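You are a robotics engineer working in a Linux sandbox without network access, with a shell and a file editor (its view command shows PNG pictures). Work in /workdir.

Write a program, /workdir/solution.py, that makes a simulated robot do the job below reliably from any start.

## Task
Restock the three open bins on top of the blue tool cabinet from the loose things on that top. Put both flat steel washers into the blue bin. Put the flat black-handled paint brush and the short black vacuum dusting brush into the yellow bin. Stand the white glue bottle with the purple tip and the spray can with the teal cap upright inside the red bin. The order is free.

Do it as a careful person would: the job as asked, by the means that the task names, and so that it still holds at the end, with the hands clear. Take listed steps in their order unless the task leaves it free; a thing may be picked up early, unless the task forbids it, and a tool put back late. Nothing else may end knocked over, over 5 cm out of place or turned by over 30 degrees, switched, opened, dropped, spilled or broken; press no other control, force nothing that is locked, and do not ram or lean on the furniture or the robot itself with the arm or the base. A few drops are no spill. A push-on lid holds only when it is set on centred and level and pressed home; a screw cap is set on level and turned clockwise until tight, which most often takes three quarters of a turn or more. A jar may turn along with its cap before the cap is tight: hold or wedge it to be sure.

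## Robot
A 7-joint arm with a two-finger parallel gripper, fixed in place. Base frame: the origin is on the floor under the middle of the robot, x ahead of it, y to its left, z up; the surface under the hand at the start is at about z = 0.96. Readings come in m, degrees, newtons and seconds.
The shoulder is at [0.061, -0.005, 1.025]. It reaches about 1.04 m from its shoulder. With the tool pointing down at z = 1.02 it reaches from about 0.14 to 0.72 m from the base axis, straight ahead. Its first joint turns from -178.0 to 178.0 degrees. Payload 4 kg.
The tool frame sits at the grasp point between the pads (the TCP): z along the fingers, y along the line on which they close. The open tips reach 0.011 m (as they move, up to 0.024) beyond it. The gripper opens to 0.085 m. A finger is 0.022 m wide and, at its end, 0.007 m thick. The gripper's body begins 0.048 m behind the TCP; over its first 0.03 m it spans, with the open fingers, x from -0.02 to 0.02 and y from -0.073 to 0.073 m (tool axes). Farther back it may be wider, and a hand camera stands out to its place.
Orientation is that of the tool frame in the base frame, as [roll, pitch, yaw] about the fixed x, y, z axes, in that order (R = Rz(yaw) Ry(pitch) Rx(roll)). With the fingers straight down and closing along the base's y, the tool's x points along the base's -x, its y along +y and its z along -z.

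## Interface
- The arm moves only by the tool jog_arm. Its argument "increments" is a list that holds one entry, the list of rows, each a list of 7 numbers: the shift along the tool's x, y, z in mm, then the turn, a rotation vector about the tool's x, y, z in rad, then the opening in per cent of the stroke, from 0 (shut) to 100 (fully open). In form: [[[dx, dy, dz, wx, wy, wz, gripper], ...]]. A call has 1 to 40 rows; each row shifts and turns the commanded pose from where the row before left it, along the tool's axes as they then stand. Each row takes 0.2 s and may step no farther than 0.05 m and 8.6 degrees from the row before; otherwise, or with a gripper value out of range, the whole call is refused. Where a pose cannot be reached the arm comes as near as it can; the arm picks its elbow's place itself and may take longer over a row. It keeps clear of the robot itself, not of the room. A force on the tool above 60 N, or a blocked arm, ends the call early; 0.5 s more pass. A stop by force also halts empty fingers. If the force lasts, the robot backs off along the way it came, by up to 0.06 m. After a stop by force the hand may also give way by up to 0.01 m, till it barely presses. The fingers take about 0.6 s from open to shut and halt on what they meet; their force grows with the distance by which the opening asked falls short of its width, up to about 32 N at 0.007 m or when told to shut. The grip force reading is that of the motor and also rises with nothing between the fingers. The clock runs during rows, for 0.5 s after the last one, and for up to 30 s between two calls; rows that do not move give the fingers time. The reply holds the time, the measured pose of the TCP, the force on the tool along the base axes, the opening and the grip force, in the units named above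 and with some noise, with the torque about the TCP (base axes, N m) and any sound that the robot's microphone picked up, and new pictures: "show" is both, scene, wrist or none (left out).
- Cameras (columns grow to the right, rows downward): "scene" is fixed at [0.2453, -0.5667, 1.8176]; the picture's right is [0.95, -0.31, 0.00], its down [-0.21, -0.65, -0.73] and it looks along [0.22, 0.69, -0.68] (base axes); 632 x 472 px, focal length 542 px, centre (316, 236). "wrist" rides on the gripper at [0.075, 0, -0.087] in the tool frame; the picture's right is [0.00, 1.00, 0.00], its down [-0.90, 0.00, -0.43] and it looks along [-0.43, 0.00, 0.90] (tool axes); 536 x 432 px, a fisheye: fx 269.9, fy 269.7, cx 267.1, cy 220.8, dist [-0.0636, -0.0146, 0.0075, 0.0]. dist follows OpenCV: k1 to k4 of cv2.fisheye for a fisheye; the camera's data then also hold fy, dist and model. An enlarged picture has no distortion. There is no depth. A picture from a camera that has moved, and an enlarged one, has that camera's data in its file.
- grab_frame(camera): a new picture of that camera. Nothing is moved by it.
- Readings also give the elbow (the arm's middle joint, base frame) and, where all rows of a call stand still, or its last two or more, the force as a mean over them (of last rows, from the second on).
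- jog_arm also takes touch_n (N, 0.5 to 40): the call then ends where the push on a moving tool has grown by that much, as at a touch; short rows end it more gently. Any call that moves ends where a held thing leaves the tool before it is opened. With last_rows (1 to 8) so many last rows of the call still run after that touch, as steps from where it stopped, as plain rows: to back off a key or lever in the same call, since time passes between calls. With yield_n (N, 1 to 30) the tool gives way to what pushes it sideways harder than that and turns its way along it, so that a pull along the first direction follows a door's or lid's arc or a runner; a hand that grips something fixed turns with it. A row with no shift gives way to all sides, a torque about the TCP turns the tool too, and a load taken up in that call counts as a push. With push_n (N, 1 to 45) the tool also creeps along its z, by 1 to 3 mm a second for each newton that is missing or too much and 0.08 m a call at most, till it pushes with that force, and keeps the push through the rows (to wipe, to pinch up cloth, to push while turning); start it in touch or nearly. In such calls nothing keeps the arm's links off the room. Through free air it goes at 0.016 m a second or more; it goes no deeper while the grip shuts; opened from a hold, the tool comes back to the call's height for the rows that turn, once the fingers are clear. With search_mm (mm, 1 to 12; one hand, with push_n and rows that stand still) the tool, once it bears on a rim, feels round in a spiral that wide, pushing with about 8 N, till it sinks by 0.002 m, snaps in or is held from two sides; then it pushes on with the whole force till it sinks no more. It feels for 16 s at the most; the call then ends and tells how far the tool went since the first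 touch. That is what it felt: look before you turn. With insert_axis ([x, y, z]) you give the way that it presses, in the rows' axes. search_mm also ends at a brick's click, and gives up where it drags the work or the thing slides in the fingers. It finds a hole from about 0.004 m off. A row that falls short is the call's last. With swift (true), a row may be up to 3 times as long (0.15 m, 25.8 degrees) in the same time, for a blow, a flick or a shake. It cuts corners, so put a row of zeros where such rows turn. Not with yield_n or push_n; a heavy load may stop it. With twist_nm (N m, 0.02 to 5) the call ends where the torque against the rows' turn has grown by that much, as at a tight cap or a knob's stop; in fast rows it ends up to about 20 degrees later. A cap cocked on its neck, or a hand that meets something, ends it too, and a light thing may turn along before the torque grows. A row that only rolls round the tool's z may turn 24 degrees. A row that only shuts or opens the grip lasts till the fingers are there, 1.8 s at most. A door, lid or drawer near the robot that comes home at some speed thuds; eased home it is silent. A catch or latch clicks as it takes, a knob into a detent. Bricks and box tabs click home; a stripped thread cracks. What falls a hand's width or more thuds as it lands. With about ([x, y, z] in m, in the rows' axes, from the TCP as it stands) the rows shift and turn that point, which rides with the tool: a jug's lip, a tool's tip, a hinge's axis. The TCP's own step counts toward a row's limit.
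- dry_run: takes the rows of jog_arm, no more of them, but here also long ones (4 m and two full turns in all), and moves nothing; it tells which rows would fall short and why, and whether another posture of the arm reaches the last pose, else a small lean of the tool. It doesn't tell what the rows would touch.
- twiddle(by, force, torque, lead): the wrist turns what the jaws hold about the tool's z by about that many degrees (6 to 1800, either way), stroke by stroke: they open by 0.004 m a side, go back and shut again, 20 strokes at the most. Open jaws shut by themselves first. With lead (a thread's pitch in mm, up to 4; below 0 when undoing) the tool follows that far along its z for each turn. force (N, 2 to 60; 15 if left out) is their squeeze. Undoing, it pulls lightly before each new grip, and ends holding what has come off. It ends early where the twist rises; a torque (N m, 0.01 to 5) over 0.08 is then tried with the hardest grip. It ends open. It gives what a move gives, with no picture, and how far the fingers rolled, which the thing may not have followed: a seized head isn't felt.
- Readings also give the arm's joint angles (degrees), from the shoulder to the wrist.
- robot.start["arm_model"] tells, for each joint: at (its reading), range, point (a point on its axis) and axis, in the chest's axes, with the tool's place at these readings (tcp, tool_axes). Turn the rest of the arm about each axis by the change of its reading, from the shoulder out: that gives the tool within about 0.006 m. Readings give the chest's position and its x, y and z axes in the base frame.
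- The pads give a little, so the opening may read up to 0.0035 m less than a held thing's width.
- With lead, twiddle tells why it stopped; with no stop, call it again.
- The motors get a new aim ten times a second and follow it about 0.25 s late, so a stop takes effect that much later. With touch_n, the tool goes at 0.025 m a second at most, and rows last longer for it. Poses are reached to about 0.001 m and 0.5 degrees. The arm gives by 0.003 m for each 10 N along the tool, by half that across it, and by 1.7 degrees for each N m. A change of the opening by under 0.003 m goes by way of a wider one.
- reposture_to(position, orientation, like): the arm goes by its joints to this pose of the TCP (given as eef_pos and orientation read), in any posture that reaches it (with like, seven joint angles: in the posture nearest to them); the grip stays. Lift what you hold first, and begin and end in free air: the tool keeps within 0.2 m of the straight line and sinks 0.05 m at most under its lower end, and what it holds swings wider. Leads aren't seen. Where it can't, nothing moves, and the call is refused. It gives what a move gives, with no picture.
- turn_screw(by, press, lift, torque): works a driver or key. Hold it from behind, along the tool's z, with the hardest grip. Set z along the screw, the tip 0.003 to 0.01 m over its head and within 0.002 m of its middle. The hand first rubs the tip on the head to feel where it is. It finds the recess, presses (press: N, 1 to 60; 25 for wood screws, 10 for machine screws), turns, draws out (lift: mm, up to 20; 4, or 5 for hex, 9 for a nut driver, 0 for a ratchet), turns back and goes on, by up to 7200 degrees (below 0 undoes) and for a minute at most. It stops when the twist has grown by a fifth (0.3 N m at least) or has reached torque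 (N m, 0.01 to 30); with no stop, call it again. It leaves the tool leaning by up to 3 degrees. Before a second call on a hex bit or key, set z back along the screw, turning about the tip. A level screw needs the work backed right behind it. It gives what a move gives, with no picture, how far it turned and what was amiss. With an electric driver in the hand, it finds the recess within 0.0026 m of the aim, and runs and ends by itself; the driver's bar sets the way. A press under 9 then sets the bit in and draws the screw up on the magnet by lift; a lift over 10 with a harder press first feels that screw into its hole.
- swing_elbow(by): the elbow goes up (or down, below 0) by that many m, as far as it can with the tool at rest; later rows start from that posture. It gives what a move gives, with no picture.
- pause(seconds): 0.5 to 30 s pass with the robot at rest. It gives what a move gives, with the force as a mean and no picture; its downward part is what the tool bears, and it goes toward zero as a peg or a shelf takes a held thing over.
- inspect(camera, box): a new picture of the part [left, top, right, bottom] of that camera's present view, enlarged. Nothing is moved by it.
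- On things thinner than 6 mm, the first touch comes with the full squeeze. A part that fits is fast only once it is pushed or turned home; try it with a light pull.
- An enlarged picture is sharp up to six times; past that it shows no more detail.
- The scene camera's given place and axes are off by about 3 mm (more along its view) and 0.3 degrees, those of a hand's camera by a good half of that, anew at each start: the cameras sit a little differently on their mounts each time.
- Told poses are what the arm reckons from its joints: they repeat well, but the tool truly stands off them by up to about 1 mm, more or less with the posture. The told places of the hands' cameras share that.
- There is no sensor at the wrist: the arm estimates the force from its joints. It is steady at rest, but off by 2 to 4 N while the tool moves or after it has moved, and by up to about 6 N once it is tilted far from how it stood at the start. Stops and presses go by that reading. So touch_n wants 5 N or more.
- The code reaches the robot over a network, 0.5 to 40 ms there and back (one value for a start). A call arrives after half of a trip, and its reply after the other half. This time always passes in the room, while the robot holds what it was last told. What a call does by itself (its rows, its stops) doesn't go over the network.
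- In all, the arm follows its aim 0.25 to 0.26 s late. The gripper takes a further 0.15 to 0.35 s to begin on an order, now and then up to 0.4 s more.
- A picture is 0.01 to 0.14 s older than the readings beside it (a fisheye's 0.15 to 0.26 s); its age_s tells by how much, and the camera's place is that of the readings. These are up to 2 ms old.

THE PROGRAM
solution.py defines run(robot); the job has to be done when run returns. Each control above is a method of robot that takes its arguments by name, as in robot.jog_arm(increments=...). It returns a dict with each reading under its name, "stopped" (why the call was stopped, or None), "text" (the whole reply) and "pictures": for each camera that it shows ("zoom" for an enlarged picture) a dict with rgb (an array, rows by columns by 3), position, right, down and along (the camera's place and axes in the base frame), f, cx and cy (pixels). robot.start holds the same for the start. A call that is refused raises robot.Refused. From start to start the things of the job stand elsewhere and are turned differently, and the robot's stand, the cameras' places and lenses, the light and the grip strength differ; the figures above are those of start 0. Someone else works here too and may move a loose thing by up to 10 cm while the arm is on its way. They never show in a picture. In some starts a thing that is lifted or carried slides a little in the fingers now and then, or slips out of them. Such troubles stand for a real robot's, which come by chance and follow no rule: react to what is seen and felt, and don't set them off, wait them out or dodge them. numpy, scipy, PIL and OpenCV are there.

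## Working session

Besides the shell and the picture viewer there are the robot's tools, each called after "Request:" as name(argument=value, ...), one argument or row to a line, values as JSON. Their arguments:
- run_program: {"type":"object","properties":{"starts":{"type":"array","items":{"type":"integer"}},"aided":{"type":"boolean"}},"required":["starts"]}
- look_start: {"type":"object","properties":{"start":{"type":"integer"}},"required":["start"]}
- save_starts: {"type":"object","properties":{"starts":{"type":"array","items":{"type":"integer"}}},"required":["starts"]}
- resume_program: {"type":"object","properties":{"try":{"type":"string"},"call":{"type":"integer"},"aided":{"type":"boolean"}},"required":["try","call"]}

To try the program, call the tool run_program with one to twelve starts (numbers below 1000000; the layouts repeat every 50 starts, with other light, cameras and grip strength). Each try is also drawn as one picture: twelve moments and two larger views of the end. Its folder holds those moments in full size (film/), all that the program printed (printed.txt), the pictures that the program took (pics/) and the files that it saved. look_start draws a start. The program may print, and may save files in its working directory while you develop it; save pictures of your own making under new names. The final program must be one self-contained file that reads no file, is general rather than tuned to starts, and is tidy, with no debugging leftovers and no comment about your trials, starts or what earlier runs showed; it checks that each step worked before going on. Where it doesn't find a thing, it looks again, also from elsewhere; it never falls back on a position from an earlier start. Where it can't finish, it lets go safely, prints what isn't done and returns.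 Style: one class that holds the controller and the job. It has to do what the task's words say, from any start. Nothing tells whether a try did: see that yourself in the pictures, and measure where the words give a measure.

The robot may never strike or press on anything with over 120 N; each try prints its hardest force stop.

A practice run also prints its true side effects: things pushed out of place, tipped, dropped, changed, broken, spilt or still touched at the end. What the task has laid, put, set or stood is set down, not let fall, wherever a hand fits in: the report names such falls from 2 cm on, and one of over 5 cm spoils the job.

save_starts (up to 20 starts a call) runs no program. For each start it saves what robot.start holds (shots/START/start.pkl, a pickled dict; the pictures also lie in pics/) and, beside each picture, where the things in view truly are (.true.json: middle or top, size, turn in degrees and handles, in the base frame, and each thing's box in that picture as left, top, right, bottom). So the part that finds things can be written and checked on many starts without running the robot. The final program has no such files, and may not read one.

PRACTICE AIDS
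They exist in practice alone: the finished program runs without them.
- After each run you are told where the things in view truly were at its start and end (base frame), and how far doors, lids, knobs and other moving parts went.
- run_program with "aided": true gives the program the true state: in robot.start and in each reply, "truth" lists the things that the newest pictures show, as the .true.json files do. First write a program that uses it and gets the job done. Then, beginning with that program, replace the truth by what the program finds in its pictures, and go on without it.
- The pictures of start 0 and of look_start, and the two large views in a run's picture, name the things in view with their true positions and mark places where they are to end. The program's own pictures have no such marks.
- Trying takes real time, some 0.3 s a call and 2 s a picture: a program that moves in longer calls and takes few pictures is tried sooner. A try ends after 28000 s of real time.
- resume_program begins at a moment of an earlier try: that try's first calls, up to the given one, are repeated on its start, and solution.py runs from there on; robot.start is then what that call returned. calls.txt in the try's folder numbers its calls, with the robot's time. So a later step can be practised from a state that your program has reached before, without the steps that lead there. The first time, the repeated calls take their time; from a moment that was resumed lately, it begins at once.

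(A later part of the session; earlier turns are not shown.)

```bash
cd /workdir && sed -n 330,900p solution.py
```

```text
def colour_mask(view, colour):
    return np.any([cv2.inRange(view["hsv"], low, high) for low, high in COLOURS[colour]], axis=0)


def disc(radius):
    return cv2.getStructuringElement(cv2.MORPH_ELLIPSE, (2 * radius + 1,) * 2)


def grow(mask, pixels):
    return cv2.dilate(mask.astype(np.uint8), disc(pixels)) > 0


def coloured_parts(kind):
    """The convex parts of a bin (named by its colour) or of a tall thing, by their colour.

    The first colour is the one whose outline shows sharply.
    """
    if kind == "spray can":
        cap = [ring(0.033, z, 30) for z in (0.131, 0.15, 0.17)] + [ring(0.029, 0.1755, 30)]
        return {"teal": [np.vstack(cap)],
                "label": [ring(0.031, z, 12) for z in (0.008, 0.05, 0.09)]}
    if kind == "glue bottle":
        collar = [ring(0.0143, z, 20) for z in (0.134, 0.141, 0.149)]
        nozzle = [ring(0.007, 0.153, 8), ring(0.005, 0.164, 8), ring(0.003, 0.175, 8)]
        return {"purple": [np.vstack(collar), np.vstack(nozzle)],
                "white": [ring(0.017, 0.092), ring(0.014, 0.108)]}
    high = np.array([(-0.1165, 0.075, 0.125), (0.1165, 0.075, 0.125), (-0.116, 0.073, 0.069)])
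    low = np.array([(-0.113, 0.071, 0.001), (0.113, 0.071, 0.001)])
    mirror = np.array((1, -1, 1))
    side = np.array([high[0], high[1], low[1], low[0]])
    walls = [side, side * mirror, [high[1], high[1] * mirror, low[1] * mirror, low[1]],
             [high[2], high[2] * mirror, low[0] * mirror, low[0]], [*low, *low[::-1] * mirror]]
    return {kind: [np.vstack([along([wall[i - 1], wall[i]], 0.012) for i in range(4)])
                   for wall in walls]}


def contour(eye, parts):
    """Which points of the convex parts lie on their common outline, as seen from the eye."""
    sight = np.vstack(parts).mean(0) - eye
    across = np.linalg.svd(sight[None])[2][1:]
    canvas, drawn = np.zeros((1000, 1000), np.uint8), []
    for part in parts:
        ray = part - eye
        flat = ray @ across.T * (sight @ sight / np.maximum(ray @ sight, 1e-4))[:, None]
        drawn.append(np.int32(np.clip(1500 * flat + 500, 2, 997)))
        cv2.fillConvexPoly(canvas, cv2.convexHull(drawn[-1]), 1)
    column, row = np.vstack(drawn).T
    return grow(canvas == 0, 1)[row, column]


def lying(height, roll=0.0):
    """The rest of a shape whose z runs along the ground frame's x at this height."""
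    return shift(z=height) @ turn(x=roll) @ turn(y=np.pi / 2)


def outlines(kind, on_mat):
    """For each way that a flat thing can lie: its rest, and its outline as seen from above.

    An outline is a list of (line, shade). The thing is on the left of each line, and the shade
    tells how much brighter it is there. In a bin it is not brightness but greyness that counts.
    """
    circle = ring(1, 0, 24)[[*range(24), 0], :2]
    if kind == "washer":
        return [(np.eye(4), [(0.012 * circle, 1), (0.0065 * circle[::-1], 1.5)])]
    if kind == "paint brush":
        side = np.array([(0.029, 0.02), (0.021, 0.012), (0.008, 0.0065), (-0.01, 0.0065),
                         (-0.06, 0.009), (-0.083, 0.0065)])
        inner, edge, outer = ([*half, *half[::-1] * (1, -1)]
                              for half in (side + (0, by) for by in (-0.002, 0, 0.0015)))
        ferrule = [(0.057, -0.021), (0.057, 0.021), (0.0305, 0.021), (0.0305, -0.021),
                   (0.057, -0.021)]
        bristles = [(0.057, -0.021), (0.092, -0.022), (0.092, 0.022), (0.057, 0.021)]
        return [(np.eye(4), [(outer, -0.4), (inner, 0.4), (ferrule, 1), (bristles, 0.7)] if on_mat
                 else [([*edge, *bristles, edge[0]], 1)])]
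    tube = [(0.016, 0.0145), (-0.055, 0.0135), (-0.055, -0.0135), (0.016, -0.0145)]
    arc = circle[[*range(16, 24), *range(9)]] * (0.021, 0.027)
    dark = -1 if on_mat else 1
    return [(lying(0.018, roll), [(tube, dark), (arc + (0.039, 0.0155 * np.sin(roll)), 0.6 * dark)])
            for roll in (-1.9, 1.9, np.pi)]


def stencil(outline):
    """An outline as weighted points, x + iy: on its edge with their normals, and inside it."""
    grid = np.mgrid[-0.09:0.1:0.004, -0.046:0.05:0.004].reshape(2, -1).T
    edge, normals, tones = [], [], np.zeros(len(grid))
    for line, shade in outline:
        inside = [cv2.pointPolygonTest(np.float32(line), point, True) > 0.001 for point in grid]
        line = along(line, 0.002) @ (1, 1j)
        edge += [*(line[1:] + line[:-1]) / 2]
        normals += [*1j * np.diff(line) * shade]
        tones[inside] += shade * np.sign((line[:-1].conj() @ line[1:]).imag)
    return SimpleNamespace(edge=np.array(edge), normals=normals / np.abs(normals).sum(),
                           fill=grid[tones != 0] @ (1, 1j),
                           tones=tones[tones != 0] / np.abs(tones).sum())


class Restocker:
    """Finds the things, plans grips and ways that keep clear, and does and checks the job."""

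    def __init__(self, robot):
        self.robot = robot
        self.reading = robot.start
        self.aim = self.pose
        self.opening = STROKE
        self.random = np.random.default_rng(0)
        model = robot.start["arm_model"]
        joints = np.array(model["point"])
        self.shoulder = robot.start["chest position"] + np.r_[joints[0, :2], joints[1, 2]]
        self.links = np.linalg.norm(np.diff([*joints[[1, 3, 5]], model["tcp"]], axis=0), axis=1)
        self.casts = {camera: colour_cast(robot.start["pictures"][camera])
                      for camera in ("scene", "wrist")}
        self.cabinet = None
        self.bins = {}
        self.homes = {}                                     # where the bins stood at first
        self.contents = {colour: [] for colour in BINS}     # what lay in the bins beforehand
        self.things = []                                    # the things of the job, as last seen
        self.stowed = []                                    # where they were set down in the bins
        self.held = None
        self.guard = {}                                     # options that make travel wary

    def minimise(self, cost, low, high, first=600, rounds=10, batch=150, seeds=()):
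        """Search a box of parameters for the least cost, in ever finer steps round the best."""
        low, high = np.array(low, float), np.array(high, float)
        share = self.random.beta(1.5, 1.5, (first, len(low)))
        tried = np.vstack([*seeds, low + share * (high - low)])
        costs = cost(tried)
        for spread, keep in zip(np.geomspace(0.12, 0.003, rounds), np.geomspace(20, 3, rounds)):
            best = np.argsort(costs)[:round(keep)]
            steps = self.random.normal(0, spread, (batch, len(low))) * (high - low)
            steps *= self.random.random(steps.shape) < max(0.35, 2.5 / (high > low).sum())
            fresh = np.clip(tried[self.random.choice(best, batch)] + steps, low, high)
            tried, costs = np.vstack([tried[best], fresh]), np.r_[costs[best], cost(fresh)]
        return tried[costs.argmin()], costs.min()

    # ---------------------------------------------------------------- seeing

    def view(self, picture, camera):
        """A picture with its true colours and the pixels that the arm or the lens's rim hides."""
        view = dict(picture, on_hand=camera == "wrist")
        view["rgb"] = np.uint8(np.clip(picture["rgb"] / self.casts[camera] + 0.5, 0, 255))
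        view["hsv"] = cv2.cvtColor(cv2.GaussianBlur(view["rgb"], (0, 0), 0.7), cv2.COLOR_RGB2HSV)
        hidden = np.zeros(view["rgb"].shape[:2], np.uint8)
        if view.get("model") == "fisheye":
            hidden[:] = 1
            centre = round(view["cx"]), round(view["cy"])
            cv2.circle(hidden, centre, round(0.97 * view["f"]), 0, -1)
        balls = hand_balls(self.reading["gripper_width"])
        forearm = apply(self.pose, np.array([(0, 0, -self.links[2]), (0, 0, -0.2)]))
        arm = [self.shoulder - (0, 0, 0.3), self.shoulder, self.reading["elbow"], *forearm]
        for middle, radius in [*zip(apply(self.pose, balls[:, :3]), balls[:, 3] + 0.003),
                               *((point, 0.075) for point in along(arm, 0.03))]:
            ray = middle - view["position"]
            if ray @ view["along"] > 0.03:
                across = np.linalg.svd(ray[None])[2][1:]
                edge = np.column_stack(project(view, middle + ring(radius, 0)[:, :2] @ across))
                cv2.fillConvexPoly(hidden, cv2.convexHull(edge.round().astype(np.int32)), 1)
        return dict(view, hidden=hidden > 0)

    @staticmethod
    def beyond(view, colour, points):
        """By how many pixels points lie outside a colour (inside: below 0; hidden: NaN)."""
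        if colour not in view:
            mask = colour_mask(view, colour).astype(np.uint8)
            gap = (cv2.distanceTransform(1 - mask, cv2.DIST_L2, 3) + mask - 0.5
                   - cv2.distanceTransform(mask, cv2.DIST_L2, 3))
            view[colour] = np.where(view["hidden"], np.float32(np.nan), gap.clip(-99, 99))
        return sample(view, view[colour], points, np.nan)

    def in_sight(self, view, kind, pose, points):
        """Those points of a thing at a pose, if one is given, that nothing else hides."""
        if pose is None:
            return points
        rays = view["position"] - apply(pose, points)
        rays *= np.minimum(0.35 / np.linalg.norm(rays, axis=1, keepdims=True), 1)
        way = apply(pose, points) + np.linspace(0, 1, 60)[:, None, None] * rays
        others = self.bins | {thing.kind: thing for thing in self.things if thing.kind in TALL}
        if self.held:
            others["held"] = body(self.held.kind, self.pose @ self.held.base, self.held.rest)
        others.pop(kind, None)
        return points[distance(way, [self.cabinet, *others.values()]).min(0) > 0.003]

    def marks(self, views, kind, pose=None):
        """For each view and each colour of a thing, the points where that colour should show."""
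        return [(view, colour, self.in_sight(view, kind, pose, np.vstack(parts)[::3]))
                for colour, parts in coloured_parts(kind).items() for view in views]

    def stray(self, marks, poses):
        """The share of a thing's marks that would lie outside their colours at each pose."""
        total, weight = 0.06, 0.1
        for view, colour, points in marks:
            gap = self.beyond(view, colour, apply(poses, points))
            total += np.nan_to_num(np.sqrt(np.clip(gap - 1, 0, 20) / 20), nan=0.06).sum(-1)
            weight += np.where(np.isnan(gap), 0.1, 1).sum(-1)
        return total / weight

    def fit(self, views, kind, near, span, tilt=0.0, tilt_span=0.0, first=600):
        """The sighting that suits a thing's colours, within a span (x, y, heading) of a frame.

        Its misfit is near 0 where the thing's outline is seen there, and 1 where it is not.
        """
        def posed(tries):
            return ground(*tries.T[:3]) @ tilted(kind, tries.T[3])

        def stray(tries):
            return self.stray(marks, posed(tries))

        def misfit(tries):
            poses, total, weight = posed(tries), 1, 1
            for view, points in zip(views, edges):
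                slack = 0.003 if view["on_hand"] else 0.012
                slack = 1 + slack * view["f"] / np.linalg.norm(placed[0][0] - view["position"])
                gap = np.abs(self.beyond(view, colour, apply(poses, points))) / slack
                trust = 1.0 if view["on_hand"] else 0.5
                total += trust * np.nan_to_num(1 - np.exp(-gap ** 2), nan=0.1).sum(-1)
                weight += trust * np.where(np.isnan(gap), 0.1, 1).sum(-1)
            return total / weight + (0 if kind in BINS else stray(tries))

        colour, parts = next(iter(coloured_parts(kind).items()))
        cloud = np.vstack(parts)
        middle, span = np.r_[near[:2, 3], heading_of(near), tilt], np.r_[span, tilt_span]
        fine = np.minimum(span, (0.015, 0.015, 0.1, 0.1))
        if span[0] > fine[0]:
            marks = self.marks(views, kind)
            middle, _ = self.minimise(stray, middle - span, middle + span, first, 8, 100, [middle])
        for reach in (fine, fine / 3):
            pose = posed(middle)
            marks, placed = self.marks(views, kind, pose), [apply(pose, part) for part in parts]
            edges = [self.in_sight(view, kind, pose, cloud[contour(view["position"], placed)])
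                     for view in views]
            low, high = middle - reach, middle + reach
            middle, cost = self.minimise(misfit, low, high, 80, 5, 30, [middle])
        found = body("bin" if kind in BINS else kind, ground(*middle[:3]), tilted(kind, middle[3]))
        found.misfit = cost
        return found

    def find_cabinet(self, views):
        """Fit the blue rim with the dark mat inside it."""
        corners = np.array([(1, 1), (-1, 1), (-1, -1), (1, -1), (1, 1)])
        rim, inside = (along(np.column_stack([corners * np.add(MAT, by), np.full(5, z)]), 0.03)
                       for by, z in ((0.004, 0.012), (-0.02, 0)))
        maps = []
        for view in views:
            off = cv2.distanceTransform(np.uint8(~colour_mask(view, "blue")), cv2.DIST_L2, 3)
            on_top = (view["hsv"][..., 2] < 90) & (view["hsv"][..., 1] < 80)
            on_top |= colour_mask(view, "red") | colour_mask(view, "yellow")
            maps += [(view, np.sqrt(np.minimum(off / 20, 1)), rim),
                     (view, cv2.GaussianBlur(np.float32(~on_top), (0, 0), 3), inside)]

        def cost(tries):
            poses = ground(*tries.T)
            return np.mean([sample(view, image, apply(poses, points), 0.7).mean(-1)
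                            for view, image, points in maps], axis=0)

        best, misfit = self.minimise(cost, (0.4, -0.25, -0.2), (0.85, 0.25, 0.2), 3000, 12, 200)
        return body("cabinet", ground(*best)) if misfit < 0.6 else None

    def find_bin(self, views, colour):
        """The likeliest sighting of a bin, anywhere on the cabinet."""
        fits = []
        while len(fits) < 12 and not any(fit.misfit < 0.4 for fit in fits):
            rough = self.fit(views, colour, self.cabinet.base, (0.18, 0.29, np.pi), first=2500).base
            fits += [self.fit(views, colour, rough @ turn(z=quarter * np.pi / 2), (0.05, 0.05, 0.4),
                              first=150) for quarter in range(4)]
        return min(fits, key=lambda fit: fit.misfit)

    def find_tall(self, views, kind, near, span):
        """The sighting, if any, of a tall thing within a span of a place.

        It may stand, lie or lean. Leaning, which suits more outlines, has to fit far better.
        """
        best = self.fit(views, kind, near, (*span, 0), first=2500)
        for tilt, tilt_span, handicap in ((np.pi / 2, 0, 1), (0.85, 0.65, 1.8)):
            if best.misfit > 0.16:
                other = self.fit(views, kind, near, (*span, np.pi), tilt, tilt_span, first=8000)
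                other.misfit *= handicap
                best = min(best, other, key=lambda fit: fit.misfit)
        return [best] if best.misfit < 0.8 else []
< truncated lines 279-297 >
...ow = np.zeros(x.shape, np.uint8)
        for thing in [*self.bins.values(), *others]:
            for solids in [[solid] for solid in thing.solids] if thing is owner else [thing.solids]:
                ray = apply(np.linalg.inv(frame) @ thing.base @ thing.rest, skin(solids)) - eye
                cast = eye + ray * ((height - eye[2]) / np.minimum(ray[:, 2:], -0.005))
                cv2.fillConvexPoly(shadow, cv2.convexHull(np.int32(1000 * cast[:, 1::-1])), 1)
        return frame, points, ~grow(hidden | (shadow > 0), 4)

    def find_flat(self, view, kind, colour=None, window=None):
        """The best matches of a flat thing in a view, on the mat or in a bin, with their scores."""
        others = [thing for thing in self.things
                  if thing.kind in TALL or (kind == "dusting brush" != thing.kind and not colour)]
        frame, points, seen = self.surface(view, colour, FLAT[kind].outline, others, window)
        if seen.sum() < 500:
            return []
        pixel = view["f"] * 0.001 / np.linalg.norm(points[seen].mean(0) - view["position"])
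        rgb = cv2.GaussianBlur(np.float32(view["rgb"]), (0, 0), max(0.5, 0.5 * pixel))
        shade = np.log(rgb.mean(2) + 10)
        if colour:
            shade = -np.log(np.maximum(rgb @ np.float32(TINTS[colour]), 0) + 40)
        shade = cv2.GaussianBlur(sample(view, shade, points), (0, 0), 0.8)
        if kind == "dusting brush" and not colour:  # black on black, told by its fine detail
            detail = np.hypot(*np.gradient(shade - cv2.GaussianBlur(shade, (0, 0), 2)))
            detail = 1 - np.exp(-(detail / (4 * np.median(detail[seen]))) ** 2)
            shade = 0.5 * cv2.morphologyEx(shade - 2 * detail, cv2.MORPH_OPEN, disc(3))
            shade = cv2.GaussianBlur(cv2.dilate(shade, disc(1)), (0, 0), 1.5)
        slope = np.tensordot((1, 1j), np.gradient(shade), 1)
        tone = np.tanh(2 * (shade - np.median(shade[seen])))
        share = 0 if kind == "washer" else 0.4
        slope *= (1 - share) * seen / np.hypot(np.abs(slope), 0.04)
        tone *= share * seen
        found = []
        for rest, outline in outlines(kind, not colour):
            for place, score in self.matches(slope, tone, stencil(outline),
                                             1 if kind == "washer" else 72):
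                found.append(body(kind, frame @ shift(*place[:2]) @ turn(z=place[2]), rest))
                found[-1].score = score
        least = FLAT[kind].in_bin if colour else FLAT[kind].on_mat
        return self.distinct([thing for thing in found
                              if thing.score > least - 0.1 * self.was_set_down(thing)])

    def find_contents(self, view, colour):
        """Boxes round whatever lies in a bin: all that has not the hue of its floor."""
        frame, points, seen = self.surface(view, colour, 0.008, self.things)
        rgb = np.stack([sample(view, view["rgb"][..., band], points) for band in range(3)], -1)
        hue = cv2.GaussianBlur(rgb + 1, (0, 0), 1.5)
        hue /= hue.sum(-1, keepdims=True)
        floor = np.median(hue[seen], axis=0) - 1 / 3
        foreign = seen & ((hue - 1 / 3) @ floor < 0.4 * floor @ floor)
        boxes = []
        for blob in cv2.findContours(np.uint8(grow(foreign, 3)), cv2.RETR_EXTERNAL,
                                     cv2.CHAIN_APPROX_SIMPLE)[0]:
            (x, y), (length, width), angle = cv2.minAreaRect(blob[..., ::-1])
            if length * width > 400:
                base = frame @ shift(x / 1000, y / 1000) @ turn(z=np.radians(angle))
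                box = (0, 0, 0.02, length / 2000, width / 2000, 0.02, 0)
                boxes.append(body("contents", base, solids=[box]))
        return boxes

    def matches(self, slope, tone, marks, headings):
        """The places (x, y, heading) where a stencil best suits a drawing's slopes and tones."""
        def cost(places):
            spin = np.exp(1j * places[:, 2:])
            score = 0
            for image, points, weights in ((slope, marks.edge, marks.normals * spin),
                                           (tone, marks.fill, marks.tones)):
                cells = 1000 * (points * spin + (places[:, :2] @ (1, 1j))[:, None])
                values = map_coordinates(image, [cells.real, cells.imag], order=1)
                score += (values * weights.conj()).real.sum(-1)
            return -score

        def spectrum(points, weights):
            stamp = np.zeros(size, np.complex64)
            cells = np.round(points / 0.002)
            np.add.at(stamp, (np.int32(cells.real), np.int32(cells.imag)), weights)
            return fft.fft2(stamp).conj()

        rows, columns = len(tone) // 2, len(tone.T) // 2
        size = [fft.next_fast_len(side + 52) for side in (rows, columns)]
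        slopes, tones = (fft.fft2(np.complex64(image[:2 * rows, :2 * columns])
                                  .reshape(rows, 2, columns, 2).mean((1, 3)), size)
                         for image in (slope, tone))
        angles = np.arange(headings) * 2 * np.pi / headings
        spectra = (slopes * spectrum(marks.edge * spin, marks.normals * spin)
                   + tones * spectrum(marks.fill * spin, marks.tones)
                   for spin in np.exp(1j * angles))
        scores = [fft.ifft2(product).real[:rows, :columns] for product in spectra]
        best, which = np.max(scores, axis=0), np.argmax(scores, axis=0)
        span = (0.004, 0.004, 0.08 * (headings > 1))
        for _ in range(3):
            i, j = np.unravel_index(best.argmax(), best.shape)
            best[max(i - 8, 0):i + 9, max(j - 8, 0):j + 9] = -1
            place = np.array([0.002 * i, 0.002 * j, angles[which[i, j]]])
            place, lowest = self.minimise(cost, place - span, place + span, 80, 6, 30, [place])
            yield place, -lowest

    @staticmethod
    def distinct(matches):
        """The matches from best to worst, without those that repeat a better one."""
        kept = []
        for match in sorted(matches, key=lambda thing: -thing.score):
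            if all(aside(match.base, other.base) > 0.018 for other in kept):
                kept.append(match)
        return kept

    @property
    def pose(self):
        return tool_pose(self.reading)

    def glance(self, camera="wrist"):
        reply = self.robot.grab_frame(camera=camera)
        return self.view(reply["pictures"][camera], camera)

    def close_up(self, point, radius):
        """An enlarged picture of what is round a point, by the hand's camera."""
        lens = self.robot.start["pictures"]["wrist"]
        point = apply(tool_pose(self.robot.start) @ np.linalg.inv(self.pose), point[None])[0]
        column, row = project(lens, point)
        half = lens["f"] * np.arctan(radius / np.linalg.norm(point - lens["position"]))
        box = np.clip([column - half, row - half, column + half, row + half],
                      0, lens["rgb"].shape[1::-1] * 2)
        reply = self.robot.inspect(camera="wrist", box=[int(side) for side in box])
        return self.view(reply["pictures"]["zoom"], "wrist")

    def look_from(self, point, height=0.37):
        """Bring the hand's camera straight over a point, leaning the tool out as reach demands."""
        azimuth = np.arctan2(*(point[:2] - self.shoulder[:2])[::-1])
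        poses = (ground(*point[:2], azimuth, height) @ turn(y=-np.linspace(0.44, 1.0, 15))
                 @ DOWN @ shift(*-CAMERA))
        self.travel(poses[self.strain(poses).argmin()])
        self.set_fingers(STROKE)
        self.unwind(azimuth)

    def bin_of(self, thing):
        """The colour of the bin that a thing is in, if any."""
        middle = apply(thing.base @ thing.rest, skin(thing.solids)).mean(0, keepdims=True)
        for colour, box in self.bins.items():
            if (np.abs(apply(np.linalg.inv(box.base), middle)[0, :2]) < BIN_ROOM).all():
                return colour
        return None

    def is_in_place(self, thing):
        return self.bin_of(thing) == JOB[thing.kind].bin and not is_fallen(thing)

    def was_set_down(self, thing):
        slack = 0.01 if thing.kind == "washer" else 0.02
        return any(other.kind == thing.kind and aside(other.base, thing.base) < slack
                   for other in self.stowed)

    def is_done(self, thing):
        """Whether a thing is in its place and was set down there, and did not just fall in."""
        return self.is_in_place(thing) and self.was_set_down(thing)

    def missing(self, kind):
        return JOB[kind].count - sum(thing.kind == kind for thing in self.things)

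    def knocked_aside(self):
        return [colour for colour, home in self.homes.items()
                if apart(aligned(self.bins[colour].base, home), home) > 0.035]

    def add_things(self, found):
        """Note those of the sightings that are of things whose place is not known."""
        for thing in found:
            known = [other.base for other in self.things if other.kind == thing.kind]
            if self.missing(thing.kind) and all(aside(thing.base, base) > 0.011 for base in known):
                self.things.append(thing)

    def move_bin(self, colour, base):
        """Note a bin's new place, with all that lies in it."""
        box = self.bins[colour]
        move = aligned(base, box.base) @ np.linalg.inv(box.base)
        inside = [thing for thing in self.things + self.stowed if self.bin_of(thing) == colour]
        for thing, before in [(thing, thing.base) for thing in inside + self.contents[colour]]:
            thing.base = move @ before
        box.base = base

    def look_for_cabinet(self):
        for azimuth in (0, 0.35, -0.35):
            self.travel(turn(z=azimuth) @ ground(0.48, 0, 0, 0.34) @ turn(y=-0.44) @ DOWN)
            self.cabinet = self.find_cabinet([self.glance(), self.glance("scene")])
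            if self.cabinet:
                return
        raise RuntimeError("the cabinet is not to be seen")

    def sweep(self, depth):
        """Wide and close views from a row of places across the top, shifted a little each time."""
        side = 1 if self.pose[1, 3] > self.cabinet.base[1, 3] else -1
        depth, width = self.random.uniform((depth - 0.02, 0.21), (depth + 0.02, 0.26))
        wide, close = [], []
        for y in side * np.linspace(width, -width, 5):
            point = (self.cabinet.base @ shift(depth, y))[:3, 3]
            self.look_from(point)
            wide.append(self.glance())
            close.append(self.close_up(point + (0.03, 0, 0), 0.2))
        return wide + [self.glance("scene")], close

    def survey(self):
        """Look over the top and into the bins, and from elsewhere while something is missing."""
        if not self.cabinet:
            self.look_for_cabinet()
        self.things = [thing for thing in self.things if thing.kind in FLAT and self.is_done(thing)]
        for row, depth in enumerate((-0.1, 0.06, -0.17)):
            wide, close = self.sweep(depth)
            for colour in BINS:
                if colour not in self.bins:
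                    self.bins[colour] = self.find_bin(wide, colour)
            for kind in filter(self.missing, JOB):
                if kind in TALL:
                    self.add_things(self.find_tall(wide, kind, self.cabinet.base, MAT))
                else:
                    found = [thing for view in close for thing in self.find_flat(view, kind)]
                    self.add_things(self.distinct(found))
            for colour in BINS if row == 0 else ():
                self.look_into(colour)
            if not any(map(self.missing, JOB)):
                break
        self.guard = {"touch_n": 15} if any(map(self.missing, TALL)) else {}

    def locate_bin(self, views, colour):
        """Note just where a bin is. Its back is the end with neither a cut-out nor a label."""
        seen = self.fit(views, colour, self.bins[colour].base, (0.015, 0.015, 0.1))
        if seen.misfit > 0.4:
            seen = min(seen, self.find_bin(views, colour), key=lambda fit: fit.misfit)
        if seen.misfit > 0.6:
            raise RuntimeError(f"the {colour} bin is not to be seen")
        back = np.mgrid[0.116:0.117, -0.045:0.05:0.015, 0.045:0.12:0.012].reshape(3, -1).T
        ends = [seen.base, seen.base @ turn(z=np.pi)]
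        gaps = [self.stray([(view, colour, self.in_sight(view, colour, pose, back))
                            for view in views], pose) for pose in ends]
        self.move_bin(colour, ends[np.argmin(gaps)])
        self.homes.setdefault(colour, aligned(seen.base, self.cabinet.base))

    def look_into(self, colour):
        """Look into a bin from above: note its place, what it held before, and what has come in."""
        middle = self.bins[colour].base[:3, 3]
        self.look_from(middle + self.random.uniform((-0.05, -0.01, 0), (-0.01, 0.01, 0)))
        wide, close = [self.glance(), self.glance("scene")], self.close_up(middle, 0.15)
        self.locate_bin(wide, colour)
        self.look_round(wide)
        for kind in filter(self.missing, JOB):
            self.add_things(self.find_flat(close, kind, colour) if kind in FLAT
                            else self.find_tall(wide, kind, self.bins[colour].base, (0.13, 0.13)))
        if not any(self.bin_of(thing) == colour for thing in self.things):
            self.contents[colour] = self.find_contents(close, colour)

    def look_round(self, views):
        """Follow the tall things that are seen to have been moved; tell whether any was."""
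        moved, span = False, (0.12, 0.12, 0.4)
        for thing in [thing for thing in self.things if thing.kind in TALL]:
            seen = self.fit(views, thing.kind, thing.base, span, tilt_of(thing), first=300)
            before, after = (self.stray(self.marks(views, thing.kind, pose), pose)
                             for pose in (thing.base @ thing.rest, seen.base @ seen.rest))
            if seen.misfit < 0.4 and after < before - 0.15:
                thing.base, moved = seen.base, True
        return moved

    def look_again(self, thing, from_afar=False):
        """A fresh sighting of a thing near its last place, or None."""
        views = [self.glance(), self.glance("scene")]
        self.look_round(views)
        if thing.kind in TALL:
            found = self.find_tall(views, thing.kind, thing.base, (0.13, 0.13))
        else:
            view = self.close_up(thing.base[:3, 3], 0.14) if from_afar else views[0]
            found = self.find_flat(view, thing.kind, self.bin_of(thing), (thing.base, 0.16))
        return min(found[:JOB[thing.kind].count], default=None,
                   key=lambda other: aside(other.base, thing.base))

    def is_unchanged(self, thing):
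        """Whether a thing and the tall ones round it are seen to be still where they were."""
        before = np.array([other.base for other in self.things])
        seen = self.look_again(thing)
        return (seen and apart(seen.base, thing.base) < 0.012
                and np.allclose(before, [other.base for other in self.things]))
```

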